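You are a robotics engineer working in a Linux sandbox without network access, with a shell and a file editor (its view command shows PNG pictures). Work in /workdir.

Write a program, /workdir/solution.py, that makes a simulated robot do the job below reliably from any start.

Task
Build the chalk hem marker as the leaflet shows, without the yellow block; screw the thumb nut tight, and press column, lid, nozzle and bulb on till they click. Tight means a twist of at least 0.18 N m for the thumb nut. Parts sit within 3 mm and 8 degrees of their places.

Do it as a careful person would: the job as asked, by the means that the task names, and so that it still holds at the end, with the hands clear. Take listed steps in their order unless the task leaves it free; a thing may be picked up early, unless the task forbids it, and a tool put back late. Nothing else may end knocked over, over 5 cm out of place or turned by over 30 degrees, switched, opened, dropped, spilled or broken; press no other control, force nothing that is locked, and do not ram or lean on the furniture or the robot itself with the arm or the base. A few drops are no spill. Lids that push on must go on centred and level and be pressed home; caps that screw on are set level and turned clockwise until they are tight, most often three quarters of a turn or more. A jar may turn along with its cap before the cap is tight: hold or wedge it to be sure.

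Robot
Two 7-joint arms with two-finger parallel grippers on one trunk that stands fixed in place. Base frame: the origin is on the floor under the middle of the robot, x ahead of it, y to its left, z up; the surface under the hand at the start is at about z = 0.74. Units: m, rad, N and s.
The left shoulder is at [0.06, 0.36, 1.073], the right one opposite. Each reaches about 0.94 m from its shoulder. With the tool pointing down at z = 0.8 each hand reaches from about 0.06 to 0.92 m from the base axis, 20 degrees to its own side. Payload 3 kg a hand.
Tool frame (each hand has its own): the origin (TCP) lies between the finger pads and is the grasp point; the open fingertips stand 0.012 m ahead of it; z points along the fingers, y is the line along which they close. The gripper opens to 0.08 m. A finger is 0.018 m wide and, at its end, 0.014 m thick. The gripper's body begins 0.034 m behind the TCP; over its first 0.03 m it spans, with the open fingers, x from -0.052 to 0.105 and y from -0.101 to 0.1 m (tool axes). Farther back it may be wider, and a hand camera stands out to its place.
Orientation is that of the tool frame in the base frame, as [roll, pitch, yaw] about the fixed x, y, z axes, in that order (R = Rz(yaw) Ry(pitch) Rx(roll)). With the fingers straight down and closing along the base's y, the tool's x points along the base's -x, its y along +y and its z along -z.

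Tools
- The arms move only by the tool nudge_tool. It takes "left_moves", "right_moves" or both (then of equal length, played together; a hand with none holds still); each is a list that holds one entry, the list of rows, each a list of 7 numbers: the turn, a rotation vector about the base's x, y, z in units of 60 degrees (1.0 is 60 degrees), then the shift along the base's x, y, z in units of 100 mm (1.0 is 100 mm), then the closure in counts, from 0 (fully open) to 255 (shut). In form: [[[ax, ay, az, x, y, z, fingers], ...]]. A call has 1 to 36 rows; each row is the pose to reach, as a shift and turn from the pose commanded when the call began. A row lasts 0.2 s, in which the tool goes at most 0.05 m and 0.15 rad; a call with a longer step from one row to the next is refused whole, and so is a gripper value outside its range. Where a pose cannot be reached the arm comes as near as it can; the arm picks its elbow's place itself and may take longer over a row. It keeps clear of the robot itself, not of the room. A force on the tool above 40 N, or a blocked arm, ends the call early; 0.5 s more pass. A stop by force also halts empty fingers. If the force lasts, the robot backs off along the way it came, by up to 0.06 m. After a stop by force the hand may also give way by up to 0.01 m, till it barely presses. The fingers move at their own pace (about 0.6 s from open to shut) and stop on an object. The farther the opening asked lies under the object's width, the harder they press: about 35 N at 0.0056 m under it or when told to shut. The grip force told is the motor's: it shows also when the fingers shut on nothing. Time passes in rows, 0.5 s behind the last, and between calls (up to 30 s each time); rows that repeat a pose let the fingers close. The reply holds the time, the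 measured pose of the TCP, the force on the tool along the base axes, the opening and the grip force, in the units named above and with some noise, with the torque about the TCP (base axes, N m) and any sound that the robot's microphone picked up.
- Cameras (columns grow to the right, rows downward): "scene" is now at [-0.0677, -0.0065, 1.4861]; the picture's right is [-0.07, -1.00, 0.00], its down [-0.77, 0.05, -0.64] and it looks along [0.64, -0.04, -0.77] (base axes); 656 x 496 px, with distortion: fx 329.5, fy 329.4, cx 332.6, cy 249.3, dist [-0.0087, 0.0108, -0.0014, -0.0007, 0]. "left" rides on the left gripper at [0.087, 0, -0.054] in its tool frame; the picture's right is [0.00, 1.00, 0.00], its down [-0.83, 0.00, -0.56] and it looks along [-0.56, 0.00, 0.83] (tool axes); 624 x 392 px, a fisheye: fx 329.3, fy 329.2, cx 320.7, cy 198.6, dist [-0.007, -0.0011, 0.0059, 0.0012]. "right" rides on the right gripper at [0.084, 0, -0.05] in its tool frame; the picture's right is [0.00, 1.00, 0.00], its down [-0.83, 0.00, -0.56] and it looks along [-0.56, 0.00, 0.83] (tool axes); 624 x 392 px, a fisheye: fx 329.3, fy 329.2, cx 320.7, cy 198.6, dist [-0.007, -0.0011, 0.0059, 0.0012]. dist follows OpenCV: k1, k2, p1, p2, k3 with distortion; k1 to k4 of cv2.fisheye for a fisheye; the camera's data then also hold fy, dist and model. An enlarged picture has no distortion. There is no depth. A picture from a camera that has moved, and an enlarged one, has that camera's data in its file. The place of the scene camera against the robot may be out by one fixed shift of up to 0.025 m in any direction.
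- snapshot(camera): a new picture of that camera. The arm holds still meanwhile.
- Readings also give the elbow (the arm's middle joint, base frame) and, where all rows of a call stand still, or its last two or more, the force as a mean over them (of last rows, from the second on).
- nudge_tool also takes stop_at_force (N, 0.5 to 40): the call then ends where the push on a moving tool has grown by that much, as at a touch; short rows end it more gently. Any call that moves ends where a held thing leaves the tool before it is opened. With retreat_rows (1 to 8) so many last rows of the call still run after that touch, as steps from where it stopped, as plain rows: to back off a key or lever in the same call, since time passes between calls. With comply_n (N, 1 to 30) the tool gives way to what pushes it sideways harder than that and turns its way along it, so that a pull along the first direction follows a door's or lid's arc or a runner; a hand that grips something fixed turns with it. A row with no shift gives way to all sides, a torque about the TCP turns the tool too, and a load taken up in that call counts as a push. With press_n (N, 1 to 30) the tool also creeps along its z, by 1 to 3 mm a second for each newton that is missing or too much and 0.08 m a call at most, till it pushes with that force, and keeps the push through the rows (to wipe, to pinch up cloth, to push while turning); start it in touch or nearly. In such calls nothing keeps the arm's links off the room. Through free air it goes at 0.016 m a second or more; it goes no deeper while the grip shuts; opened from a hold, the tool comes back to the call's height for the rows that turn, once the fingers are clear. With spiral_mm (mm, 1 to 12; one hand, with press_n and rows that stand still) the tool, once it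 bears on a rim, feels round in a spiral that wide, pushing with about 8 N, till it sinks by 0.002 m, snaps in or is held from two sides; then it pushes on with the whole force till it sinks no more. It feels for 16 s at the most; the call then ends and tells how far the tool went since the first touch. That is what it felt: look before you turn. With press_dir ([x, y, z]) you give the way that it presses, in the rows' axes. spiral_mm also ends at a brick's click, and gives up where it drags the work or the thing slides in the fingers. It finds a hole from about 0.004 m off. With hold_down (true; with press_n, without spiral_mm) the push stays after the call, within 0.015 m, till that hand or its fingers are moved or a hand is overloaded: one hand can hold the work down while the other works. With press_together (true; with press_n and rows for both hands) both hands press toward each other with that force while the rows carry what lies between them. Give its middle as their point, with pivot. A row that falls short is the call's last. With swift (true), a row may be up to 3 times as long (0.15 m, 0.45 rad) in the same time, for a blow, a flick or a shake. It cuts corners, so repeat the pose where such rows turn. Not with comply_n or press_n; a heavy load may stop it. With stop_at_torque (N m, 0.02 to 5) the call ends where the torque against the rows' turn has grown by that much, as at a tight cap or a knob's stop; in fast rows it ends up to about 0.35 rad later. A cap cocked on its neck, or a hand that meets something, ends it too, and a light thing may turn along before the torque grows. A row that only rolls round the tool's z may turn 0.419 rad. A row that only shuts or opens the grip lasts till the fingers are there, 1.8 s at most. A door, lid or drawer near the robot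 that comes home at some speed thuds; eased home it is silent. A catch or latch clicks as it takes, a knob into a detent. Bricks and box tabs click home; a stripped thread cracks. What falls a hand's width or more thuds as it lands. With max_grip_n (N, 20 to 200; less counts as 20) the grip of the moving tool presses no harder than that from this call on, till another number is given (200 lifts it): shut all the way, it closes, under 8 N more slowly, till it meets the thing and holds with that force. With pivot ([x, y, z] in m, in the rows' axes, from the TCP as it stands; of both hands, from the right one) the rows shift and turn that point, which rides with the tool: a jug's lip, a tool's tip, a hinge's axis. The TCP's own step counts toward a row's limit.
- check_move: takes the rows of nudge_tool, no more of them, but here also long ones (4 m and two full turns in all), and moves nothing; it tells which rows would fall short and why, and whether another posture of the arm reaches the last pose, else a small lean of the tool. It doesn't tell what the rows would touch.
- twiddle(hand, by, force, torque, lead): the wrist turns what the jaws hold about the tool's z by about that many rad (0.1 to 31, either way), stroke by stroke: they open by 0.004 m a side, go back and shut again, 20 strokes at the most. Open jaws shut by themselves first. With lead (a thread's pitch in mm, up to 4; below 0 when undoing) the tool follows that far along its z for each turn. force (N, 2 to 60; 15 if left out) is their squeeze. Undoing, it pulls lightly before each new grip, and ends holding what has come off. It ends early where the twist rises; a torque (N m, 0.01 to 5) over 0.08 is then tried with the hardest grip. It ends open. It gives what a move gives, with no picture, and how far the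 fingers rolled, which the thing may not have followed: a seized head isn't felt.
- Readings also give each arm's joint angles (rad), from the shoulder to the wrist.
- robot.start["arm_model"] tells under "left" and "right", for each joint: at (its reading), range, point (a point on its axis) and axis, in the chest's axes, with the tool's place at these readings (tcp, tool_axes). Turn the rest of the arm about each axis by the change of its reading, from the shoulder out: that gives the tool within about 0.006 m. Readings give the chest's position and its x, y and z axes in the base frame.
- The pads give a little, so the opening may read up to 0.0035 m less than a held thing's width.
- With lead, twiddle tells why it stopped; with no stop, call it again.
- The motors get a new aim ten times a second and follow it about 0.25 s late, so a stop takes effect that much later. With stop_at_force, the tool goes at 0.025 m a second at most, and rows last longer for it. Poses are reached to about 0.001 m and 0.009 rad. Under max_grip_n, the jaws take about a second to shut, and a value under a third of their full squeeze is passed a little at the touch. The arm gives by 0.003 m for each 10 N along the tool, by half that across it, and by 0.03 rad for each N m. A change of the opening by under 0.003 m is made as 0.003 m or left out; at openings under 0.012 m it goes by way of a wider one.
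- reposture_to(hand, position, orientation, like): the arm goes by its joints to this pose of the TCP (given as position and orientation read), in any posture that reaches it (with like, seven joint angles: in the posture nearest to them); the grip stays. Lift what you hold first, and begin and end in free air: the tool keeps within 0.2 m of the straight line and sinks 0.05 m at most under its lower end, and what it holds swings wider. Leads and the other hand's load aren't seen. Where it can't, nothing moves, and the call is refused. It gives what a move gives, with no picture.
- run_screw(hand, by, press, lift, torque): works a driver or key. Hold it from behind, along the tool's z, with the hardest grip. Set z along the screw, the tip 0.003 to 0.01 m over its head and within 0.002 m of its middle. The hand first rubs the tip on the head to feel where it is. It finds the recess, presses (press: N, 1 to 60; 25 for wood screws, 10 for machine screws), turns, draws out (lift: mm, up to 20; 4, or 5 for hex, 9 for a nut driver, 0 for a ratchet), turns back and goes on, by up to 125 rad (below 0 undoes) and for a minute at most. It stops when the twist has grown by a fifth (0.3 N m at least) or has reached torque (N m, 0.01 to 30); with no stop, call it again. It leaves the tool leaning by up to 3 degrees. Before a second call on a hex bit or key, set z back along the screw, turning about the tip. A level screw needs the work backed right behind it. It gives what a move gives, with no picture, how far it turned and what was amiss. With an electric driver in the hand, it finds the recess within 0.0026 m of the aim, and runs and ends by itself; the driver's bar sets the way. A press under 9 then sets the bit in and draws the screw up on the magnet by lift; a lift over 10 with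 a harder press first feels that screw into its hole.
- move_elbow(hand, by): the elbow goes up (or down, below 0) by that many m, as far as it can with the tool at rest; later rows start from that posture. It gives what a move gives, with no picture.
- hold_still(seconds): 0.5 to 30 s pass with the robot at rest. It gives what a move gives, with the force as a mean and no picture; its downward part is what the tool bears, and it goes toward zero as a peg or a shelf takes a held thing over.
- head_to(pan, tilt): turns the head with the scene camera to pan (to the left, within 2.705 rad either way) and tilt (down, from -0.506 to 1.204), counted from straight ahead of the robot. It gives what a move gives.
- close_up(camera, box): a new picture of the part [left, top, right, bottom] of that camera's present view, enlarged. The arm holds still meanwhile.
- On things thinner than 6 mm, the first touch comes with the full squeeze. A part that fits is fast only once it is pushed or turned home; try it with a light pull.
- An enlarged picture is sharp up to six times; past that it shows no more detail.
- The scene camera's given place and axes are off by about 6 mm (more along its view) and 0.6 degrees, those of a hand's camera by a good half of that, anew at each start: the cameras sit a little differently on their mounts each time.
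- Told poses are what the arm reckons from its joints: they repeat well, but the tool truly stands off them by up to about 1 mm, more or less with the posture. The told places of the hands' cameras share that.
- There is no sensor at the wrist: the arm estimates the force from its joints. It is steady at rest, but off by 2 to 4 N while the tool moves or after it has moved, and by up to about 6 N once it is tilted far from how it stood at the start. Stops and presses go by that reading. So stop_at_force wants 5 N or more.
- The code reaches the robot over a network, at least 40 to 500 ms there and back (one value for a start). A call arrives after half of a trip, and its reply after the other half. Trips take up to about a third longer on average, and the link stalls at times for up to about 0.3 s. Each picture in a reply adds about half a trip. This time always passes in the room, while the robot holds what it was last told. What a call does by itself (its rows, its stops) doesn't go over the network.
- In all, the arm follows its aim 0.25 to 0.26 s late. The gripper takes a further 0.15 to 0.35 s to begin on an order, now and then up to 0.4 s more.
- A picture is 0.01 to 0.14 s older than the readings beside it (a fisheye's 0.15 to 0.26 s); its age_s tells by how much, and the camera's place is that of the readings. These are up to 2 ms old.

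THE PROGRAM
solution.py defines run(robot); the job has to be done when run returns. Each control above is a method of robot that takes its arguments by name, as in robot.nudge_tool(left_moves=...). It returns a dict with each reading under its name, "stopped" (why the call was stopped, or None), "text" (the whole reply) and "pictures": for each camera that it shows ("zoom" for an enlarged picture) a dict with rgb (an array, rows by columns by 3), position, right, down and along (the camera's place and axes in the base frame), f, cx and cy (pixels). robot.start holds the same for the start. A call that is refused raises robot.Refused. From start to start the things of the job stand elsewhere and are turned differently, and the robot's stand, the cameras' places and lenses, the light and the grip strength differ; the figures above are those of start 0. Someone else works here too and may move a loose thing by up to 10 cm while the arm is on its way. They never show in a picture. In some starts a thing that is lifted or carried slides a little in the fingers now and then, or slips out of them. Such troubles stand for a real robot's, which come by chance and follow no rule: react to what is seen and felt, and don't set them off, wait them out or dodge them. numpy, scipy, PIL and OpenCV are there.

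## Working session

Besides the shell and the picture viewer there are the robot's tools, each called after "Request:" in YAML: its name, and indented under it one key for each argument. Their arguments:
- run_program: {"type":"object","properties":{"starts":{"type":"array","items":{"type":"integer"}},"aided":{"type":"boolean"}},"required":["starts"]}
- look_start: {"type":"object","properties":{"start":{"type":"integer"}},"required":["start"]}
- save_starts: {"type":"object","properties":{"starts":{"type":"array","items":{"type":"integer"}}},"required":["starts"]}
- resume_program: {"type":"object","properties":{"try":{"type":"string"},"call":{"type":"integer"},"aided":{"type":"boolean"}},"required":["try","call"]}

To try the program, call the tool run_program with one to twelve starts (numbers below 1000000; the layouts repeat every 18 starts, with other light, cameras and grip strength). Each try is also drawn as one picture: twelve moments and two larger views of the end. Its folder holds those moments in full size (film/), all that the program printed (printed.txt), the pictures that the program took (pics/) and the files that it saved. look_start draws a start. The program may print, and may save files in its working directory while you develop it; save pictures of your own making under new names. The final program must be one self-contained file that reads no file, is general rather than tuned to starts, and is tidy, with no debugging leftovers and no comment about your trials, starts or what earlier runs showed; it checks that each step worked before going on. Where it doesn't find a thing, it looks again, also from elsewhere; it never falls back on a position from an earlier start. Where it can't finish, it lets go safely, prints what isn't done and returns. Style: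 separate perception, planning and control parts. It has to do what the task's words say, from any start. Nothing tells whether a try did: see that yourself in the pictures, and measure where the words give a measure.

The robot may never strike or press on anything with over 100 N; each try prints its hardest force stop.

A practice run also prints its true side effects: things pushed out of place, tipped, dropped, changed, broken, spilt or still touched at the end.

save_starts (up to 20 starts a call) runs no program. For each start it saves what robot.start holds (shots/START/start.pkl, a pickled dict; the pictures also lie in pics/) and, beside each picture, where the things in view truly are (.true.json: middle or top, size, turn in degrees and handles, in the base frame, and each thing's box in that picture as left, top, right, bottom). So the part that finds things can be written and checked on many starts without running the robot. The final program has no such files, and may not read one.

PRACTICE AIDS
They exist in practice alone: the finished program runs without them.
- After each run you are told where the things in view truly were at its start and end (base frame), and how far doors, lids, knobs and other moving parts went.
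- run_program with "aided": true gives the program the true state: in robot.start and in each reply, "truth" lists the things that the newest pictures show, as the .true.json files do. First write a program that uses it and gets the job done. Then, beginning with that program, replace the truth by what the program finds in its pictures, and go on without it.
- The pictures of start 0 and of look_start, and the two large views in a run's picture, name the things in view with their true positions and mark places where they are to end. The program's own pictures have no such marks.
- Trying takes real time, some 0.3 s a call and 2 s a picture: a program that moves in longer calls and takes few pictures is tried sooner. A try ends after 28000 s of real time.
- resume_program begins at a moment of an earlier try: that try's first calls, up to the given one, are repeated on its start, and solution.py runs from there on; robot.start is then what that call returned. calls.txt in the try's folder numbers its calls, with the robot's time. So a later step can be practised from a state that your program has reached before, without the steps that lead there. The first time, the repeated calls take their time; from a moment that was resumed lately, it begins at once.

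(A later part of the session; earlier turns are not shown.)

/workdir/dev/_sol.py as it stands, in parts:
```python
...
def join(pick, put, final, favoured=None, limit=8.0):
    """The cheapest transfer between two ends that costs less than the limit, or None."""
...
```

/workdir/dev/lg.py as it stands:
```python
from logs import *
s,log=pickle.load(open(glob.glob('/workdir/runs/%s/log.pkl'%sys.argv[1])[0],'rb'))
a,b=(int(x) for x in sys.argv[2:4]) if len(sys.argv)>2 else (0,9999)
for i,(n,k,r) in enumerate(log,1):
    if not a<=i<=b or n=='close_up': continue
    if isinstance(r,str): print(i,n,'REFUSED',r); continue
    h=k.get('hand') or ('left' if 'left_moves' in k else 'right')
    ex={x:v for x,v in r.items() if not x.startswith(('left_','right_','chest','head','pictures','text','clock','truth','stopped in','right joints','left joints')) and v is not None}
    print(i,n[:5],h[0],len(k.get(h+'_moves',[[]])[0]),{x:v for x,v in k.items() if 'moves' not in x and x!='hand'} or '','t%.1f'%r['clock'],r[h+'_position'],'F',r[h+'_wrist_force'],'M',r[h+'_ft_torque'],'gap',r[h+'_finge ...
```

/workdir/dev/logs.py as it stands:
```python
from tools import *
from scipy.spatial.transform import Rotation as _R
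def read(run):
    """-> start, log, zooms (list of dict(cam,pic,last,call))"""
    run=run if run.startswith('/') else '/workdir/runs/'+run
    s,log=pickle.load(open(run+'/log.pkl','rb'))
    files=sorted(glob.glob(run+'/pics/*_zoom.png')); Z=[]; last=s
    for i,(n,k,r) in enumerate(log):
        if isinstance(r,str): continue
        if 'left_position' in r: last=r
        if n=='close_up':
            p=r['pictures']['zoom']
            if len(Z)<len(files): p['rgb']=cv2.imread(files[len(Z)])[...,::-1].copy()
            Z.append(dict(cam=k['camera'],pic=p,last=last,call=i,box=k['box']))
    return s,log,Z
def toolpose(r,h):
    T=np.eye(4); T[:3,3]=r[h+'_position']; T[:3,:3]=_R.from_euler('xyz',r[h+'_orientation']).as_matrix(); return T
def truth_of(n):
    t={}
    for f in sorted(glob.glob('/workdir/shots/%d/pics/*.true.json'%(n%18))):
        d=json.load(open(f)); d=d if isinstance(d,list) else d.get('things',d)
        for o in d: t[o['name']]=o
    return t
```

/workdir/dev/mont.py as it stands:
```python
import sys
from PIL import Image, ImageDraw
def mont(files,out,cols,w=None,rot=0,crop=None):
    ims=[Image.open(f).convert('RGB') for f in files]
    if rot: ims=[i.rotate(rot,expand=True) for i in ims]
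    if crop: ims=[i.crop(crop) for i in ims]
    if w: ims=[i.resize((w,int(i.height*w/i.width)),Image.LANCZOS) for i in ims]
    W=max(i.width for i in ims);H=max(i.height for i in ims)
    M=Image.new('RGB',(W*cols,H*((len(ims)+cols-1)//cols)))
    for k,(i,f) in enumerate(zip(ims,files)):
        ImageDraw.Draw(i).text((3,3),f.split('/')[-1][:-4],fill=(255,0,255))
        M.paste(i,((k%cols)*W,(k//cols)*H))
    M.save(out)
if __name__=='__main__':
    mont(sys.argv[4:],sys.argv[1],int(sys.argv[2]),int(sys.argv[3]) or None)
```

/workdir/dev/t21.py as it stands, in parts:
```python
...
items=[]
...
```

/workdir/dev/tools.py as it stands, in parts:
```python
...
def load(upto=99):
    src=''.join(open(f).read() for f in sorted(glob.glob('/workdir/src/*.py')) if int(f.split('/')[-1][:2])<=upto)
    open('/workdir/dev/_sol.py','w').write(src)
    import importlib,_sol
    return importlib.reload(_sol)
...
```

```bash
cd /workdir; for r in runs/021_*; do echo "== $r"; awk '/===== nut/,/===== jar/' $r/notes.txt | grep -E "twist|marker|guide|TROUBLE" | sed 's/\[\(.*\)\] twist/\1/' | awk '{printf "%s | ", $0} END {print ""}' | sed -E 's/\[[-0-9. ]+\] None//g' | cut -c1-1500; done
```

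```text
== runs/021_start36
[169] guide column 0.89 204 d-0.1 0.3 0.0 r-0.0 -0.0 -0.0 | [176] guide sleeve 0.81 133 d0.1 -0.0 0.0 r0.0 -0.0 0.3 | 183 4.4 0.0289 0.1  | 188 4.4 0.0289 -0.08  | 193 4.4 0.0289 -0.33  | 198 4.4 0.0296 0.0  | 203 4.4 0.0289 -0.03  | 208 4.4 0.0289 0.03  | 213 4.4 0.0289 0.03  | 218 4.4 0.0289 0.05  | 223 4.4 0.0293 0.06  | 227 0.16 0.0293 0.18  | 229 0.16 0.0285 0.07  | 231 0.16 0.0285 0.57  | 233 0.16 0.0293 0.2  | [236] marker 0.73 196 d-0.1 0.2 0.2 r0.1 -0.0 -0.8 | 
== runs/021_start37
[237] guide column 0.89 209 d-0.7 0.6 0.0 r-0.0 -0.0 0.1 | [244] guide sleeve 0.81 124 d-0.8 0.2 0.0 r0.0 0.0 -0.5 | 251 4.4 0.0294 0.08  | 256 4.4 0.0294 0.05  | 261 4.4 0.0288 -0.1  | 266 4.4 0.0288 0.02  | 271 4.4 0.0294 -0.02  | 276 4.4 0.0291 0.01  | 281 4.4 0.0288 -0.03  | 286 4.4 0.0294 -0.01  | 291 4.4 0.0291 0.15  | 295 0.16 0.0288 0.32  | 297 0.16 0.0294 0.24  | 299 0.16 0.0291 0.11  | 301 0.16 0.0285 0.25  | [304] marker 0.74 196 d-3.1 -2.5 0.1 r-0.1 0.1 -4.7 | 
== runs/021_start38
[124] guide column 0.84 189 d-0.3 1.2 0.0 r0.0 -0.0 0.1 | [132] guide sleeve 0.78 65 d-0.5 -0.2 0.0 r0.0 0.0 1.1 | 139 4.4 0.0296 -0.03  | 144 4.4 0.0292 0.03  | 149 4.4 0.0287 0.07  | 154 4.4 0.0287 0.05  | 159 4.4 0.0287 0.01  | 164 4.4 0.0287 0.01  | 169 4.4 0.0287 -0.03  | 174 4.4 0.0287 0.0  | 179 4.4 0.0296 0.13  | 183 0.16 0.0292 0.21  | 185 0.16 0.0294 0.15  | 187 0.16 0.0289 -0.02  | 189 0.16 0.0291 0.18  | 191 0.16 0.0296 0.16  | 193 0.16 0.0291 0.02  | 197 4.4 0.0231 -0.02  | 202 4.4 0.0241 0.05  | 207 4.4 0.0241 0.01  | [211] TROUBLE the nut is not between the fingers | [221] marker 0.62 224 d0.3 0.8 -0.1 r-0.1 -0.0 -0.8 | [222] on guide 0.75 d0.2 -0.1 -0.6 r-1.5 0.6 -0.0 | [224] guide sleeve 0.87 74 d-0.2 -0.8 0.0 r-0.0 -0.0 0.3 | 231 4.4 0.0289 -0.11  | 236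 4.4 0.0287 0.23  | 241 4.4 0.0287 0.13  | 246 4.4 0.0287 -0.06  | 251 4.4 0.0289 -0.05  | 256 4.4 0.0291 -0.02  | 261 4.4 0.0291 -0.02  | 266 4.4 0.0292 -0.01  | 271 4.4 0.0292 0.06  | 275 0.16 0.0292 0.04  | 277 0.16 0.0287 0.09  | 281 4.4 0.0294 0.11  | 285 0.16 0.0292 0.09  | 287 0.16 0.0287 -0.05  | 291 4.4 0.0294 0.16  | 295 0.16 0.0294 0.17  | 297 0.16 0.0289 0.01  | 301 4.4 0.0294 0.18  | 305 0.16 0.0294 0.12  | 307 0.16 0.0289 -0.02  | 311 4.4 0.0291 0.14  | 315 0.16 0.0294 0.15  | 317 0.16 0.0291 0.03  | 321 4.4 0.0291 0.1  | 325 0.16 0.0294 0.15  | 327 0.16 0.0291 0.05  | 331 4.4 0.0291 0.22  | 336 4.4 0.0296 0.02  | 340 0.16 0.0294 0.19  | 342 0.16 0.0291 0.07  | 344 0.16 0.0287 0.23  | 346 0.16 0.
== runs/021_start40
[145] guide column 0.57 188 d-0.0 -0.1 0.0 r-0.0 0.0 -0.6 | [153] guide sleeve 0.97 67 d1.3 -1.6 0.0 r0.0 -0.0 -0.9 | 159 4.4 0.0287 -0.03  | 164 4.4 0.0287 -0.03  | 169 4.4 0.0294 -0.01  | 174 4.4 0.029 0.03  | 179 4.4 0.0294 0.02  | 184 4.4 0.0294 -0.08  | 189 4.4 0.0287 0.01  | 194 4.4 0.0294 -0.03  | 199 4.4 0.029 -0.04  | 203 0.16 0.029 0.2  | 205 0.16 0.0287 0.18  | 207 0.16 0.029 0.19  | [210] marker 0.77 188 d0.9 0.4 -0.0 r0.0 0.1 -2.1 | 
== runs/021_start43
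[135] guide column 0.91 235 d0.7 -0.6 0.0 r-0.0 -0.0 -0.0 | [142] guide sleeve 0.86 82 d-0.2 -0.3 0.0 r-0.0 0.0 -0.4 | 148 4.4 0.0288 -0.01  | 153 4.4 0.0288 0.05  | 158 4.4 0.0295 0.18  | 163 4.4 0.0293 0.14  | 168 4.4 0.0291 0.04  | 173 4.4 0.0295 0.11  | 178 4.4 0.0287 -0.02  | 183 4.4 0.0295 -0.1  | 188 4.4 0.0288 0.15  | 192 0.16 0.0287 -0.08  | 194 0.16 0.0291 0.21  | 196 0.16 0.0294 0.17  | 198 0.16 0.029 -0.01  | 202 4.4 0.0295 -0.04  | 206 0.16 0.0291 -0.03  | 208 0.16 0.0288 0.31  | 210 0.16 0.0294 0.18  | 212 0.16 0.0293 0.04  | 214 0.16 0.0287 0.2  | [217] marker 0.72 195 d1.7 0.3 0.2 r-0.0 0.1 -0.8 | 
== runs/021_start45
[137] guide column 0.89 233 d-0.5 -1.4 0.0 r0.0 -0.0 0.1 | [144] guide sleeve 0.98 104 d0.7 -0.4 0.0 r0.0 -0.0 -0.2 | 151 4.4 0.0294 0.01  | 156 4.4 0.0297 -0.03  | 161 4.4 0.0287 -0.04  | 166 4.4 0.0297 -0.08  | 171 4.4 0.0294 -0.02  | 176 4.4 0.029 -0.02  | 181 4.4 0.0297 -0.01  | 186 4.4 0.0287 -0.03  | 191 4.4 0.0294 0.0  | 195 0.16 0.0294 0.15  | 197 0.16 0.0287 0.13  | 201 4.4 0.0287 0.23  | 205 0.16 0.0294 0.13  | 207 0.16 0.029 0.0  | 211 4.4 0.0287 -0.04  | 215 0.16 0.0294 0.16  | 217 0.16 0.0294 0.12  | 221 4.4 0.029 0.01  | 225 0.16 0.0294 0.22  | 227 0.16 0.0294 0.15  | 229 0.16 0.0287 0.05  | 231 0.16 0.029 0.22  | 233 0.16 0.0294 0.23  | [236] marker 0.79 198 d-1.7 -1.6 0.1 r0.0 0.0 -1.3 | 
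== runs/021_start46
[144] guide column 0.87 177 d1.6 0.9 0.0 r0.0 -0.0 -0.0 | [152] guide sleeve 0.89 129 d-0.6 0.1 0.0 r-0.0 -0.0 0.3 | 160 4.4 0.0288 -0.1  | 165 4.4 0.0288 0.07  | 170 4.4 0.0298 -0.01  | 175 4.4 0.0292 -0.02  | 180 4.4 0.0287 -0.04  | 185 4.4 0.0296 -0.02  | 190 4.4 0.0287 0.0  | 195 4.4 0.0288 -0.04  | 200 4.4 0.0293 0.01  | 204 0.16 0.0293 0.1  | 206 0.16 0.0287 0.0  | 210 4.4 0.029 0.18  | 214 0.16 0.0293 0.2  | 216 0.16 0.0289 -0.01  | 218 0.16 0.0288 0.26  | 220 0.16 0.0293 0.25  | [223] marker 0.61 188 d-1.8 0.7 -0.2 r-0.0 0.0 -1.7 | 
== runs/021_start47
[137] guide column 0.86 204 d-1.1 0.4 0.0 r-0.0 -0.0 -0.1 | [147] marker 0.34 193 d-6.6 -6.5 0.1 r-0.0 -0.0 2.6 | [147] guide sleeve 0.35 107 d-3.8 -2.6 0.0 r-0.0 -0.0 -0.4 | 154 4.4 0.0295 0.02  | 159 4.4 0.0288 0.01  | 164 4.4 0.0288 0.0  | 169 4.4 0.0295 -0.03  | 174 4.4 0.0288 0.09  | 179 4.4 0.0295 -0.02  | 184 4.4 0.0288 0.01  | 189 4.4 0.0288 0.01  | 194 4.4 0.0295 0.11  | 198 0.16 0.0294 0.18  | 200 0.16 0.0294 0.03  | 202 0.16 0.0288 0.1  | 204 0.16 0.0293 0.22  | 206 0.16 0.0295 0.07  | 208 0.16 0.029 0.03  | 212 4.4 0.0291 -0.1  | 216 0.16 0.0291 0.22  | 218 0.16 0.0295 0.16  | 220 0.16 0.0291 0.15  | 222 0.16 0.029 0.26  | 224 0.16 0.0295 0.18  | [227] marker 0.7 196 d-9.1 -3.7 0.1 r0.1 -0.0 7.2 | 
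== runs/021_start52
[133] guide column 0.95 198 d1.5 -0.8 0.0 r0.0 0.0 0.4 | [142] guide sleeve 0.87 108 d-0.9 1.0 0.0 r0.0 0.0 -0.4 | 150 4.4 0.0293 0.03  | 155 4.4 0.029 -0.04  | 160 4.4 0.0293 -0.13  | 165 4.4 0.0298 0.0  | 170 4.4 0.0287 -0.02  | 175 4.4 0.0295 0.05  | 180 4.4 0.0292 -0.02  | 185 4.4 0.0287 -0.03  | 190 4.4 0.0292 -0.11  | 194 0.16 0.0288 0.25  | 196 0.16 0.0293 0.22  | 198 0.16 0.0292 0.09  | 200 0.16 0.0287 0.19  | [203] marker 0.73 188 d1.2 0.3 -0.2 r0.0 -0.1 -0.3 | 
== runs/021_start59
[128] guide column 0.75 240 d-0.7 -0.2 -0.0 r-0.0 0.0 0.0 | [135] guide sleeve 0.86 121 d-0.8 0.2 0.0 r0.0 -0.0 0.3 | 142 4.4 0.0289 -0.07  | 147 4.4 0.0289 0.02  | 152 4.4 0.0289 0.04  | 157 4.4 0.0289 -0.02  | 162 4.4 0.0289 0.0  | 167 4.4 0.0294 -0.03  | 172 4.4 0.0294 -0.05  | 177 4.4 0.0286 -0.06  | 182 4.4 0.0294 0.09  | 186 0.16 0.0292 0.17  | 188 0.16 0.0286 0.0  | 192 4.4 0.0289 0.12  | 196 0.16 0.0286 0.31  | 198 0.16 0.0292 0.31  | 200 0.16 0.0294 0.17  | 202 0.16 0.0286 0.13  | 204 0.16 0.0289 0.28  | [207] marker 0.74 188 d8.0 2.2 0.3 r0.0 0.0 -13.3 | 
```

```bash
cd /workdir; ls runs/021_start38; ls dev; cat dev/x_nut.py
```

```text
calls.txt
cp_blue.pkl
cp_bulb.pkl
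cp_carriage.pkl
cp_column.pkl
cp_jar.pkl
cp_lid.pkl
cp_nozzle.pkl
cp_nut.pkl
cp_pipe.pkl
cp_red.pkl
cp_sieve.pkl
cp_sleeve.pkl
d023_0.jpg
d030_1.jpg
d031_2.jpg
d038_3.jpg
d043_4.jpg
d043_5.jpg
d045_6.jpg
d052_7.jpg
d053_8.jpg
d059_9.jpg
d061_10.jpg
d068_11.jpg
d069_12.jpg
d075_13.jpg
d079_14.jpg
d087_15.jpg
d088_16.jpg
d095_17.jpg
d097_18.jpg
d105_19.jpg
d106_20.jpg
d112_21.jpg
d115_22.jpg
d123_23.jpg
d124_24.jpg
d132_25.jpg
d219_26.jpg
d221_27.jpg
d222_28.jpg
d224_29.jpg
d349_30.jpg
d350_31.jpg
d354_32.jpg
d354_33.jpg
d356_34.jpg
d363_35.jpg
d364_36.jpg
d370_37.jpg
d372_38.jpg
d380_39.jpg
d381_40.jpg
d387_41.jpg
d389_42.jpg
d396_43.jpg
d397_44.jpg
d404_45.jpg
d408_46.jpg
d408_47.jpg
d411_48.jpg
d424_49.jpg
d424_50.jpg
d426_51.jpg
d437_52.jpg
d444_53.jpg
d445_54.jpg
d453_55.jpg
d457_56.jpg
d464_57.jpg
d465_58.jpg
d472_59.jpg
d476_60.jpg
d476_61.jpg
d479_62.jpg
d487_63.jpg
d488_64.jpg
d496_65.jpg
d499_66.jpg
d500_67.jpg
d501_68.jpg
d502_69.jpg
d503_70.jpg
d504_71.jpg
d505_72.jpg
film
film.png
log.pkl
notes.txt
pics
printed.txt
solution.py
_resume.py
_sol.py
a.png
b.png
b1.pkl
b2.pkl
b3.pkl
bundle.py
bundle2.py
c.png
ctx.py
ed.py
fake.py
ins.py
lg.py
lib0.py
logs.py
m0.png
m1.png
m2.png
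mont.py
o1.txt
o2.txt
parts.py
pm.py
replay.py
rp.py
scenes.pkl
sv.py
t.py
t1.py
t10.py
t11.py
t12.py
t13.py
t14.py
t15.py
t16.py
t17.py
t18.py
t19.py
t2.py
t20.py
t21.py
t22.py
t23.py
t24.py
t25.py
t26.py
t27.py
t28.py
t29.py
t3.py
t30.py
t31.py
t32.py
t33.py
t34.py
t35.py
t36.py
t37.py
t38.py
t4.py
t5.py
t5b.py
t6.py
t7.py
t8.py
t9.py
tail.py
tmp
tools.py
tr.py
undefined.py
worlds.pkl
x_elbow.py
x_gather.py
x_nut.py
x_parts.py
x_probe.py
def _fit(self, arm, step, transfer):
    def tool_at(height):
        seat = nearest_spin(seat_of(step, self.world), step.symmetry, transfer.goal)
        return shifted(seat, height * Z) @ inverse(arm.cargo[1])
    def rep(l,r): NOTE(l,DELTA(tool_at(0),arm.tool),'z%.4f'%arm.tool[2,3],'F',arm.reading('wrist_force'),'M',arm.reading('ft_torque'),arm.gap,'q7 %.2f'%arm.joints[6],'t%.0f'%r['clock'],EXTRA(r))
    entry = step.entry * MM
    hover = tool_at(entry + HOVER)
    self.rig.go(arm, shifted(hover, -0.012 * unit(hover[:3, 0] * (1, 1, 0))))
    self.lookout.sight_seat(arm, step)
    arm.follow(straight(arm.aim, tool_at(entry + HOVER), 0.01))
    arm.trim(tool_at(entry + 3 * MM))
    r=arm.follow(straight(arm.aim, shifted(arm.aim,-0.016*Z), 2*MM), 1, stop_at_force=8); rep('down',r)
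    r=arm.follow([arm.aim]*5,press_n=8,spiral_mm=2); rep('spiral',r)
    DRAW(arm.picture(carry(arm.tool,box_points((0,0,0.015),0.025))),[],'spiral')
    for k in range(4):
        room=r[arm.hand+" joints allow a turn about the tool's z of"]; a=min(max(room)-0.2,1.5)
        if a<0.2: break
        r=arm.follow([arm.aim@frame(rotation=turn(t*Z)) for t in np.linspace(0,a,8)[1:]],1,press_n=6); rep('turn %.1f'%a,r)
    DRAW(arm.picture(carry(arm.tool,box_points((0,0,0.015),0.025))),[],'turned')
    for k in range(4):
        r = self.rig.link.call("twiddle", hand=arm.hand, by=12, force=20, torque=0.25, lead=1.0); arm.aim=arm.tool; rep('twiddle',r)
        DRAW(arm.picture(carry(arm.tool,box_points((0,0,0.015),0.025))),[],'twiddled')
        if r['stopped']: break
    raise Trouble('end')
Handler.fit=_fit
```

```bash
cd /workdir; sed -n '/===== nut/,/===== jar/p' runs/021_start38/notes.txt | grep -v "^\[2[3-9].\] twist\|^\[3..\] twist" | cut -c1-260; python3 dev/lg.py 021_start38 176 212 | cut -c1-220
```

```text
[112] ===== nut t=283
[112] plan nut left True 1.1 slant 0 0 tcp [ 0.  0. 14.]
[115] inspect nut (0.88, array([ 0.7,  0.6, -0.4]), 0.1)
[118] grasp nut False 0.0286 30.3 d0.1 -0.1 0.1 r-0.0 -0.1 -0.0
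[123] held nut 0.68 d1.6 0.1 2.0 r-0.1 0.7 0.1 gap 0.0286
[124] guide column 0.84 189 d-0.3 1.2 0.0 r0.0 -0.0 0.1
[127] down True d0.3 0.3 14.1 r0.1 -0.0 0.2 [-0.9, -2.2, 0.6] None
[128] feel d1.9 -1.4 7.0 r-0.1 -0.2 0.2 {'stopped': 'stopped in row 3 (left hand): it sank and bears again, or is held from two sides; the commanded pose is now the measured one', 'the left tool went since the first touch': [0.0017, -0.0015, -0.0072]}
[132] guide sleeve 0.78 65 d-0.5 -0.2 0.0 r0.0 0.0 1.1
[139] twist 4.4 0.0296 -0.03 [ 0.6477 -0.1288  0.8892] None
[144] twist 4.4 0.0292 0.03 [ 0.6479 -0.1274  0.8891] None
[149] twist 4.4 0.0287 0.07 [ 0.6473 -0.127   0.8896] None
[154] twist 4.4 0.0287 0.05 [ 0.6465 -0.1299  0.889 ] None
[159] twist 4.4 0.0287 0.01 [ 0.6456 -0.1288  0.8893] None
[164] twist 4.4 0.0287 0.01 [ 0.6451 -0.1292  0.8888] None
[169] twist 4.4 0.0287 -0.03 [ 0.6448 -0.1292  0.889 ] None
[174] twist 4.4 0.0287 0.0 [ 0.645  -0.1291  0.8891] None
[179] twist 4.4 0.0296 0.13 [ 0.6452 -0.13    0.8887] None
[183] twist 0.16 0.0292 0.21 [ 0.6483 -0.1282  0.8895] None
[185] twist 0.16 0.0294 0.15 [ 0.6472 -0.1288  0.8894] None
[187] twist 0.16 0.0289 -0.02 [ 0.647  -0.1293  0.8896] None
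[189] twist 0.16 0.0291 0.18 [ 0.647  -0.1297  0.8897] None
[191] twist 0.16 0.0296 0.16 [ 0.6465 -0.1299  0.8898] None
[193] twist 0.16 0.0291 0.02 [ 0.646  -0.1302  0.8898] None
[197] twist 4.4 0.0231 -0.02 [ 0.6466 -0.1306  0.8902] None
[202] twist 4.4 0.0241 0.05 [ 0.6484 -0.1289  0.8903] None
[207] twist 4.4 0.0241 0.01 [ 0.6474 -0.1296  0.8903] None
[211] TROUBLE the nut is not between the fingers
[219] refresh 0.68 {'yellow block': (0.96, 0), 'bulb': (0.96, 2), 'lid': (0.9, 0), 'jar': (0.89, 0), 'pipe': (0.89, 0), 'sieve': (0.85, 0), 'nozzle': (0.84, 1), 'nut': (0.51, False)} missing []
[221] marker 0.62 224 d0.3 0.8 -0.1 r-0.1 -0.0 -0.8
[222] on guide 0.75 d0.2 -0.1 -0.6 r-1.5 0.6 -0.0
[224] guide sleeve 0.87 74 d-0.2 -0.8 0.0 r-0.0 -0.0 0.3
[349] marker 0.67 190 d5.4 0.8 -0.1 r0.0 0.0 -8.1
[350] seated nut 0.9 0.87 350 d-0.3 -0.2 -0.7 r-0.1 -0.1 -0.0
[350] ===== jar t=813
176 nudge l 5 {'max_grip_n': 200} t431.9 [0.6481, -0.1267, 0.8894] F [-1.1, -1.6, -1.2] M [0.09, -0.13, 0.06] gap 0.0417 0.1  
177 nudge l 7 {'max_grip_n': 20} t435.0 [0.6449, -0.1296, 0.889] F [-5.9, -2.0, 0.1] M [-0.02, -0.17, -0.01] gap 0.0287 17.7  
178 nudge l 5 {'max_grip_n': 20} t436.9 [0.6454, -0.1299, 0.8887] F [-2.4, -5.8, -1.1] M [0.09, -0.11, 0.06] gap 0.0296 19.7  
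179 nudge l 2 {'max_grip_n': 200} t438.9 [0.6452, -0.13, 0.8887] F [0.1, -1.5, -1.2] M [0.09, -0.13, -0.07] gap 0.0423 0.1  
180 nudge l 7 {'max_grip_n': 200} t441.3 [0.6474, -0.1264, 0.8898] F [-2.4, -2.1, -1.6] M [0.08, -0.28, 0.01] gap 0.0423 0.1  
181 nudge l 5 {'max_grip_n': 200} t443.2 [0.6474, -0.1275, 0.8901] F [-1.5, -0.6, -2.5] M [0.05, -0.14, 0.06] gap 0.0423 0.2  
182 nudge l 4 {'max_grip_n': 200} t445.3 [0.6482, -0.1281, 0.8894] F [2.0, -5.1, -0.8] M [0.04, -0.15, 0.26] gap 0.0292 19.7  
183 nudge l 2 {'max_grip_n': 200} t447.6 [0.6483, -0.1282, 0.8895] F [-0.8, -1.1, -0.8] M [0.02, -0.14, 0.05] gap 0.0422 0.1  
184 nudge l 4 {'max_grip_n': 200} t449.8 [0.6471, -0.1287, 0.8893] F [1.8, -5.6, -0.3] M [-0.01, -0.04, 0.12] gap 0.0294 24.4  
185 nudge l 2 {'max_grip_n': 200} t451.8 [0.6472, -0.1288, 0.8894] F [-0.8, -0.5, -0.2] M [-0.04, -0.03, -0.03] gap 0.0423 0.3  
186 nudge l 4 {'max_grip_n': 200} t454.1 [0.6466, -0.1292, 0.8895] F [0.7, -6.3, -2.4] M [0.03, -0.15, 0.06] gap 0.0289 21.8  
187 nudge l 2 {'max_grip_n': 200} t456.3 [0.647, -0.1293, 0.8896] F [-1.0, -0.6, -2.4] M [0.05, -0.13, 0.08] gap 0.0418 0.0  
188 nudge l 4 {'max_grip_n': 200} t458.9 [0.647, -0.1296, 0.8896] F [-0.3, -6.1, -2.2] M [0.13, -0.03, 0.21] gap 0.0291 18.3  
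189 nudge l 2 {'max_grip_n': 200} t460.9 [0.647, -0.1297, 0.8897] F [-0.6, -1.3, -2.1] M [0.14, -0.03, 0.03] gap 0.042 0.1  
190 nudge l 4 {'max_grip_n': 200} t463.0 [0.6466, -0.1298, 0.8897] F [-0.9, -9.2, 0.8] M [0.39, -0.18, 0.17] gap 0.0296 22.4  
191 nudge l 2 {'max_grip_n': 200} t464.9 [0.6465, -0.1299, 0.8898] F [-0.6, -2.7, 0.6] M [0.35, -0.17, 0.01] gap 0.0423 0.0  
192 nudge l 4 {'max_grip_n': 200} t467.1 [0.6461, -0.1299, 0.8898] F [-3.1, -5.4, 1.2] M [-0.04, -0.14, 0.02] gap 0.0291 22.5  
193 nudge l 2 {'max_grip_n': 200} t469.3 [0.646, -0.1302, 0.8898] F [-1.5, -0.2, 0.2] M [-0.06, -0.15, 0.0] gap 0.0422 0.0  
194 nudge l 4 {'max_grip_n': 200} t471.1 [0.6472, -0.1277, 0.8898] F [-1.1, -2.7, -0.4] M [0.21, -0.13, 0.04] gap 0.0422 0.0  
195 nudge l 7 {'max_grip_n': 20} t474.8 [0.6449, -0.1289, 0.8898] F [-6.3, -3.5, -1.5] M [-0.11, -0.14, 0.16] gap 0.0287 17.6  
196 nudge l 5 {'max_grip_n': 20} t477.3 [0.6465, -0.131, 0.8902] F [-1.1, -2.0, -1.7] M [-0.06, -0.15, 0.05] gap 0.0231 1.2  {'stopped': 'stopped in row 5 (left hand): the held thing left the tool; the commanded pose is 
197 nudge l 2 {'max_grip_n': 200} t479.4 [0.6466, -0.1306, 0.8902] F [-1.3, -0.2, -1.5] M [-0.08, -0.19, 0.07] gap 0.0423 0.0  
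198 nudge l 7 {'max_grip_n': 200} t481.8 [0.6461, -0.1276, 0.8938] F [-7.7, 11.1, 8.6] M [0.09, 0.42, -0.54] gap 0.0428 2.2  
199 nudge l 5 {'max_grip_n': 200} t483.7 [0.6468, -0.1301, 0.8903] F [-0.9, -1.3, -1.2] M [0.13, -0.19, 0.12] gap 0.0423 0.1  
200 nudge l 7 {'max_grip_n': 20} t486.7 [0.6463, -0.1308, 0.8906] F [-1.0, -1.4, -0.5] M [0.11, -0.25, 0.01] gap 0.0241 0.1  
201 nudge l 5 {'max_grip_n': 20} t488.6 [0.6463, -0.1308, 0.8897] F [-1.5, -0.7, -1.6] M [0.12, -0.27, 0.13] gap 0.0241 0.0  
202 nudge l 2 {'max_grip_n': 200} t490.3 [0.6484, -0.1289, 0.8903] F [0.3, 1.4, -0.9] M [0.21, -0.47, 0.08] gap 0.0415 0.1  
203 nudge l 7 {'max_grip_n': 200} t492.7 [0.6465, -0.1302, 0.89] F [-0.2, -2.7, -1.1] M [0.29, -0.01, -0.03] gap 0.0422 0.1  
204 nudge l 5 {'max_grip_n': 200} t494.6 [0.6467, -0.1307, 0.8902] F [-1.3, -1.1, -2.2] M [0.13, -0.28, -0.08] gap 0.0422 0.0  
205 nudge l 7 {'max_grip_n': 20} t497.6 [0.6461, -0.1312, 0.8901] F [-1.0, -2.1, -2.3] M [0.19, -0.14, -0.04] gap 0.0241 0.1  
206 nudge l 5 {'max_grip_n': 20} t499.5 [0.6465, -0.1304, 0.8899] F [-2.0, -1.5, -1.8] M [0.04, -0.19, 0.01] gap 0.0241 0.0  
207 nudge l 2 {'max_grip_n': 200} t501.2 [0.6474, -0.1296, 0.8903] F [-1.0, 0.2, -1.2] M [0.08, -0.4, 0.0] gap 0.0417 0.2  
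208 nudge l 7 {'max_grip_n': 200} t503.6 [0.6463, -0.1309, 0.8901] F [-0.9, -2.4, -1.7] M [0.18, -0.19, -0.06] gap 0.0422 0.1  
209 nudge l 5 {'max_grip_n': 200} t505.5 [0.6469, -0.1305, 0.8903] F [-0.4, -1.3, -2.5] M [0.18, 0.0, 0.05] gap 0.0422 0.0  
210 nudge l 2 {'max_grip_n': 200} t506.9 [0.6465, -0.1304, 0.8904] F [-0.8, -1.6, -2.9] M [0.17, -0.14, -0.02] gap 0.0422 0.1  
211 nudge l 7  t509.2 [0.6461, -0.1305, 0.9298] F [-1.9, -1.8, -2.4] M [0.16, -0.32, -0.07] gap 0.0422 0.1  
212 nudge l 20  t514.2 [0.6395, 0.4607, 1.0296] F [-1.8, -2.8, -2.6] M [0.25, -0.3, -0.05] gap 0.0422 0.0  
```

```bash
cd /workdir; python3 dev/mont.py /tmp/m.png 3 520 runs/021_start38/d132_25.jpg runs/021_start38/d219_26.jpg runs/021_start38/d221_27.jpg runs/021_start38/d222_28.jpg runs/021_start38/d349_30.jpg runs/021_start38/d350_31.jpg; cat runs/021_start38/printed.txt
```

```text
Looking again: the nut is not between the fingers.
The hem marker is built.
real 3244 s, cpu 159 s
```

View /tmp/m.png

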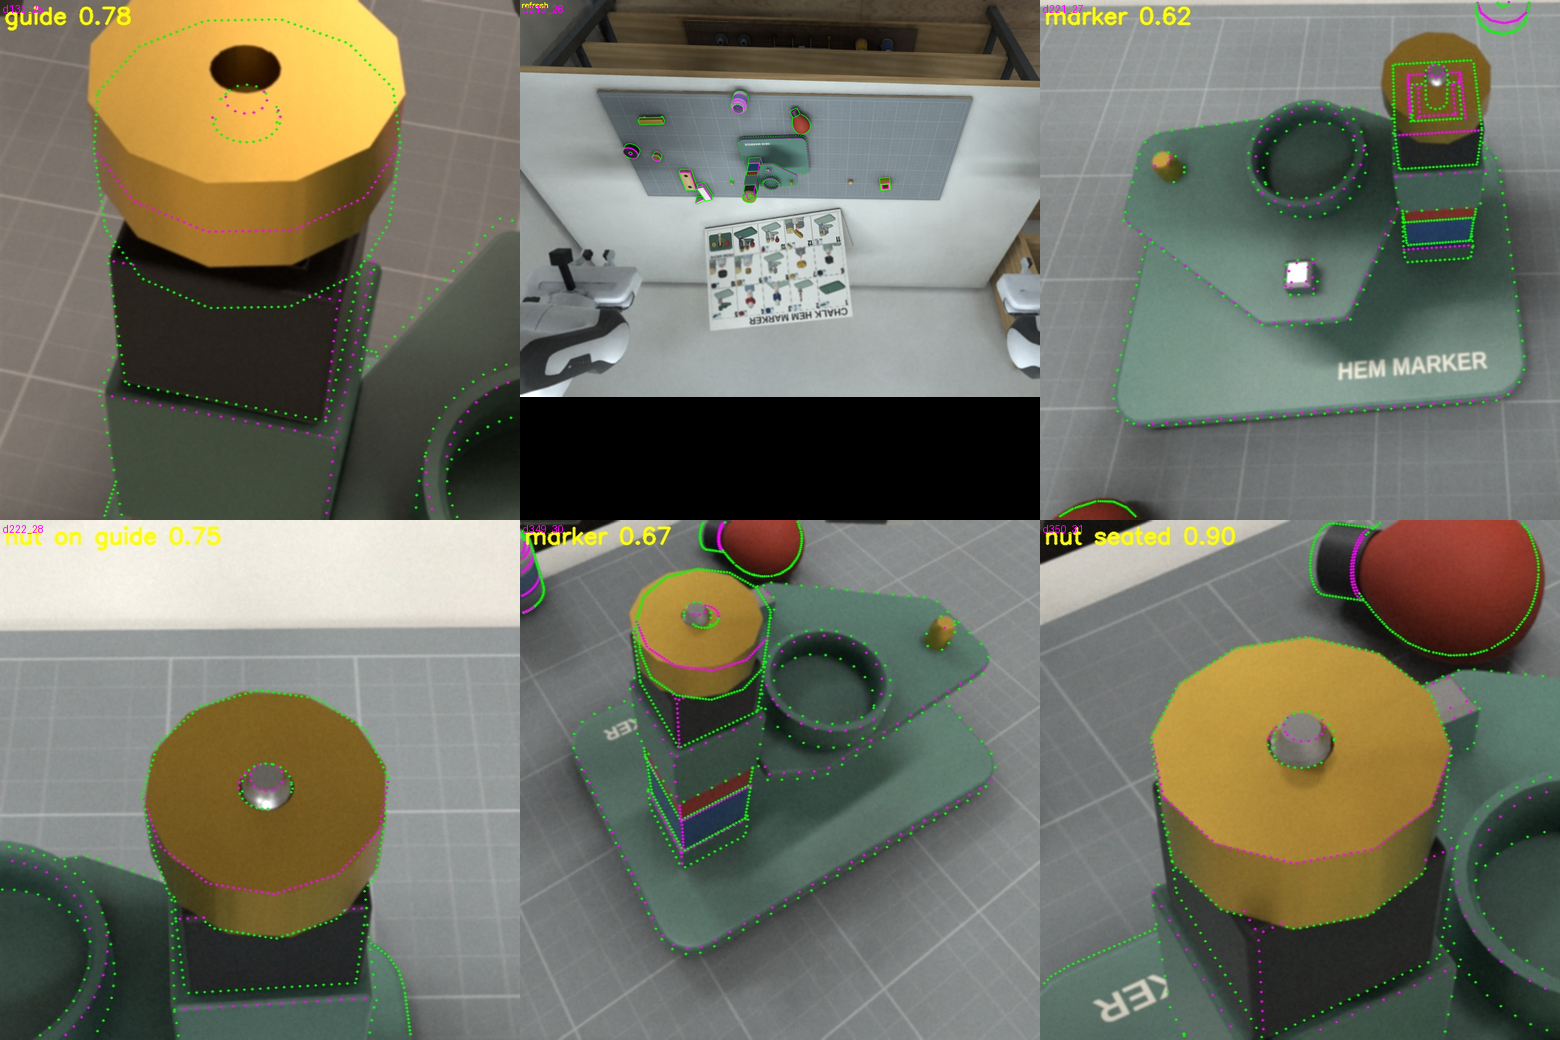

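```bash
cd /workdir; cat > dev/t40.py <<'E'
import pickle,glob,sys,numpy as np
np.set_printoptions(precision=3,suppress=True,legacy='1.25')
for r in sorted(glob.glob('runs/021_*')):
    st,log=pickle.load(open(r+'/log.pkl','rb'))
    out=[]
    for i,(n,k,q) in enumerate(log):
        if n!='nudge_tool' or not isinstance(q,dict): continue
        h='left' if 'left_moves' in k else 'right'
        rows=np.array(k[h+'_moves'][0])
        if len(rows)==4 and k.get('max_grip_n')==200 and 175<rows[0,6]<190 and abs(abs(rows[-1,2])-0.153)<0.01:
            q2=log[i+1][2]
            dy=(q[h+'_orientation'][2]-q2[h+'_orientation'][2]+np.pi)%(2*np.pi)-np.pi
            out.append('%.2f/%.2f y%.3f q%.3f g%.0f'%(q[h+'_ft_torque'][2],q2[h+'_ft_torque'][2],dy,q[h+'_joint angles'][6]-q2[h+'_joint angles'][6],q[h+'_finger_force']))
            last=i
    print(r[-2:],' | '.join(out[:9]))
print(log[last][2]['text']); print(log[last+1][2]['text'])
E
python3 dev/t40.py
```

```text
36 0.30/0.12 y0.000 q0.000 g39 | 0.12/0.05 y0.002 q0.000 g37 | 0.62/0.05 y0.019 q0.018 g40 | 0.21/0.01 y0.012 q0.008 g41
37 0.31/-0.01 y0.018 q0.015 g24 | 0.31/0.07 y0.008 q0.010 g25 | 0.14/0.03 y0.000 q0.000 g24 | 0.26/0.01 y0.000 q0.000 g23
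38 0.26/0.05 y0.001 q0.000 g20 | 0.12/-0.03 y0.000 q0.000 g24 | 0.06/0.08 y0.002 q0.001 g22 | 0.21/0.03 y0.002 q0.000 g18 | 0.17/0.01 y0.001 q0.000 g22 | 0.02/0.00 y0.000 q-0.002 g22 | -0.03/-0.07 y0.000 q-0.001 g23 | 0.00/-0.09 y0.000 q-0.004 g18 | 0.00/-0.09 y0.000 q0.009 g24
40 0.18/-0.02 y0.002 q0.001 g35 | 0.06/-0.12 y0.007 q0.007 g25 | 0.25/0.06 y0.010 q0.009 g28
43 -0.11/-0.03 y0.000 q0.000 g23 | 0.12/-0.09 y0.009 q0.009 g23 | 0.10/-0.07 y0.009 q0.007 g22 | -0.21/-0.20 y0.000 q0.000 g23 | -0.23/-0.20 y0.002 q0.001 g24 | 0.02/-0.29 y0.011 q0.009 g20 | -0.07/-0.25 y0.001 q0.000 g23 | -0.01/-0.05 y0.000 q0.000 g24 | 0.15/-0.05 y0.009 q0.009 g20
45 0.17/0.02 y0.000 q0.000 g22 | 0.21/0.08 y0.000 q0.000 g17 | 0.11/-0.02 y0.008 q0.009 g23 | 0.01/0.01 y0.002 q0.000 g22 | -0.03/-0.19 y0.009 q0.008 g18 | -0.02/-0.14 y0.000 q0.000 g22 | 0.23/0.01 y0.009 q0.007 g18 | 0.24/0.09 y0.009 q0.009 g22 | -0.06/-0.11 y0.000 q0.002 g21
46 0.23/0.13 y0.003 q0.003 g27 | 0.13/0.13 y0.000 q0.002 g25 | 0.16/-0.04 y0.009 q0.007 g27 | -0.12/-0.11 y0.000 q0.000 g25 | 0.24/-0.02 y0.009 q0.010 g27 | 0.20/-0.05 y0.000 q-0.002 g27
47 0.18/0.00 y0.008 q0.009 g19 | 0.09/0.06 y0.000 q0.000 g21 | 0.05/-0.05 y0.000 q0.000 g17 | 0.21/-0.01 y0.010 q0.010 g19 | 0.01/-0.06 y0.001 q0.000 g19 | 0.06/0.03 y0.000 q-0.002 g19 | 0.22/0.00 y0.010 q0.009 g19 | 0.11/-0.05 y0.000 q0.000 g19 | 0.05/-0.10 y0.009 q0.010 g20
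52 0.22/-0.03 y0.010 q-0.009 g22 | 0.06/-0.16 y0.011 q-0.009 g25 | 0.03/-0.06 y0.000 q-0.002 g25 | 0.16/-0.03 y0.000 q0.000 g21
59 0.23/0.06 y0.010 q0.009 g30 | 0.13/0.13 y0.000 q0.001 g28 | 0.52/0.21 y0.000 q0.002 g31 | 0.48/0.17 y0.002 q0.000 g32 | 0.26/0.09 y0.000 q0.000 g31 | 0.21/0.08 y0.000 q-0.002 g28 | 0.50/0.22 y0.012 q0.011 g32
clock: 450.6
left_position: [0.7449, 0.0125, 0.8893]
left_orientation: [3.14, -0.005, 3.094]
left_wrist_force: [-1.8, 2.5, -0.4]
left_ft_torque: [0.07, 0.13, 0.5]
left_finger_gap: 0.0289
left_finger_force: 32.2
left_joint angles: [0.464, 0.922, 0.009, 1.122, -0.009, 1.103, 0.428]
left_elbow: [0.329, 0.224, 1.1979]
right_position: [0.6396, -0.4603, 1.0301]
right_orientation: [3.141, -0.003, -3.141]
right_wrist_force: [1.2, -0.4, 0.0]
right_ft_torque: [0.12, 0.1, -0.07]
right_finger_gap: 0.0799
right_finger_force: 0.1
right_joint angles: [-0.065, 0.162, -0.112, 1.97, 0.021, 1.014, -0.185]
right_elbow: [0.1909, -0.3781, 1.372]
left joints allow a turn about the tool's z of: [4.363, -1.745]
chest position: [-0.0, 0.0001, 1.0731]
chest axes: [[1.0, 0.0, 0.0], [0.0, 1.0, -0.0001], [0.0, 0.0001, 1.0]]
head pan, tilt: [0.03, 0.773]
clock: 451.9
left_position: [0.7449, 0.0113, 0.8892]
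left_orientation: [3.14, -0.005, 3.082]
left_wrist_force: [0.2, 1.1, -0.2]
left_mean force: [-0.36, 1.54, -0.43]
left_ft_torque: [-0.09, 0.28, 0.22]
left_finger_gap: 0.0421
left_finger_force: 0.1
left_joint angles: [0.464, 0.923, 0.012, 1.119, -0.01, 1.105, 0.417]
left_elbow: [0.3301, 0.224, 1.1981]
right_position: [0.6396, -0.4604, 1.0301]
right_orientation: [3.141, -0.003, -3.141]
right_wrist_force: [1.2, -0.4, 0.0]
right_mean force: [1.19, -0.35, 0.02]
right_ft_torque: [0.13, 0.1, -0.07]
right_finger_gap: 0.0799
right_finger_force: 0.0
right_joint angles: [-0.065, 0.162, -0.112, 1.97, 0.021, 1.014, -0.185]
right_elbow: [0.1909, -0.3781, 1.372]
left joints allow a turn about the tool's z of: [4.363, -1.745]
chest position: [-0.0, -0.0, 1.0731]
chest axes: [[1.0, 0.0, 0.0], [0.0, 1.0, 0.0], [0.0, 0.0, 1.0]]
head pan, tilt: [0.03, 0.773]
```

```bash
cd /workdir; ls runs | awk -F_ '{print $1}' | uniq -c | tr '\n' ' '; echo; grep -l twiddle runs/*/calls.txt; cat > dev/t41.py <<'E'
import pickle,glob,sys,numpy as np,os
for r in sorted(glob.glob('runs/01[0-6]_*')):
    if not os.path.exists(r+'/log.pkl'): continue
    st,log=pickle.load(open(r+'/log.pkl','rb'))
    for i,(n,k,q) in enumerate(log):
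        if n=='twiddle':
            if isinstance(q,str): print(r,i,k,q); continue
            h=k['hand']
            print(r[5:],i,{a:b for a,b in k.items() if a!='hand'},'t%.0f'%(q['clock']-[x[2]['clock'] for x in log[:i] if isinstance(x[2],dict) and 'clock' in x[2]][-1]),q[h+'_position'],q[h+'_finger_gap'],{a:b for a,b in q.items() if not a.startswith(('left','right','chest','head','pictures','text','clock','truth')) and b is not None})
E
python3 dev/t41.py | cut -c1-420
```

```text
      1 002       1 003       1 004       1 005       3 006       8 007       7 008       4 009       2 010       4 011       1 012       2 013       1 014       1 015       8 016       1 017       1 018      12 019      12 020      10 021 
runs/011_start12/calls.txt
runs/012_start12/calls.txt
runs/013_start1/calls.txt
runs/013_start12/calls.txt
011_start12 117 {'by': 20, 'force': 20, 'torque': 0.25, 'lead': 1.0} t22 [0.5551, -0.0835, 0.9009] 0.0 {'stopped': 'the grip shut on nothing', 'heard': 'thud', 'fingers rolled': 1.745, 'strokes': 2}
012_start12 19 {'by': 12, 'force': 20, 'torque': 0.25, 'lead': 1.0} t51 [0.5495, -0.0833, 0.8944] 0.0448 {'fingers rolled': 12.008, 'strokes': 5}
012_start12 21 {'by': 12, 'force': 20, 'torque': 0.25, 'lead': 1.0} t51 [0.5497, -0.0843, 0.8936] 0.0448 {'fingers rolled': 12.008, 'strokes': 5}
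012_start12 23 {'by': 12, 'force': 20, 'torque': 0.25, 'lead': 1.0} t53 [0.5502, -0.0839, 0.8929] 0.0446 {'fingers rolled': 12.008, 'strokes': 5}
012_start12 25 {'by': 12, 'force': 20, 'torque': 0.25, 'lead': 1.0} t13 [0.5503, -0.084, 0.8929] 0.0446 {'stopped': 'the twist at the wrist rose to the torque asked for', 'fingers rolled': 0.035, 'strokes': 2}
013_start1 169 {'by': 13, 'force': 20, 'torque': 0.3, 'lead': 1.0} t53 [0.6933, 0.0068, 0.8877] 0.0454 {'fingers rolled': 13.003, 'strokes': 5}
013_start1 171 {'by': 13, 'force': 20, 'torque': 0.3, 'lead': 1.0} t53 [0.6924, 0.0071, 0.8879] 0.0452 {'fingers rolled': 13.003, 'strokes': 5}
013_start1 173 {'by': 13, 'force': 20, 'torque': 0.3, 'lead': 1.0} t64 [0.6924, 0.007, 0.8886] 0.0454 {'fingers rolled': 13.003, 'strokes': 6}
013_start1 175 {'by': 13, 'force': 20, 'torque': 0.3, 'lead': 1.0} t46 [0.6922, 0.0065, 0.889] 0.0462 {'stopped': 'the twist at the wrist rose to the torque asked for', 'fingers rolled': 7.435, 'strokes': 5}
013_start1 177 {'by': 13, 'force': 20, 'torque': 0.3, 'lead': 1.0} t70 [0.6922, 0.0072, 0.8905] 0.0458 {'fingers rolled': 12.374, 'strokes': 7}
013_start1 179 {'by': 13, 'force': 20, 'torque': 0.3, 'lead': 1.0} t64 [0.6912, 0.0061, 0.8888] 0.0445 {'stopped': 'the twist at the wrist rose to the torque asked for', 'fingers rolled': 9.529, 'strokes': 7}
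013_start1 181 {'by': 13, 'force': 20, 'torque': 0.3, 'lead': 1.0} t67 [0.6911, 0.0059, 0.8899] 0.0446 {'fingers rolled': 8.395, 'strokes': 8}
013_start1 183 {'by': 13, 'force': 20, 'torque': 0.3, 'lead': 1.0} t67 [0.6907, 0.0062, 0.8899] 0.0441 {'fingers rolled': 13.003, 'strokes': 6}
013_start12 129 {'by': 13, 'force': 20, 'torque': 0.3, 'lead': 1.0} t56 [0.5501, -0.0839, 0.8865] 0.0449 {'fingers rolled': 13.003, 'strokes': 6}
013_start12 131 {'by': 13, 'force': 20, 'torque': 0.3, 'lead': 1.0} t53 [0.5501, -0.0833, 0.8863] 0.029 {'stopped': 'the grip shut on nothing', 'fingers rolled': 11.17, 'strokes': 5}
```

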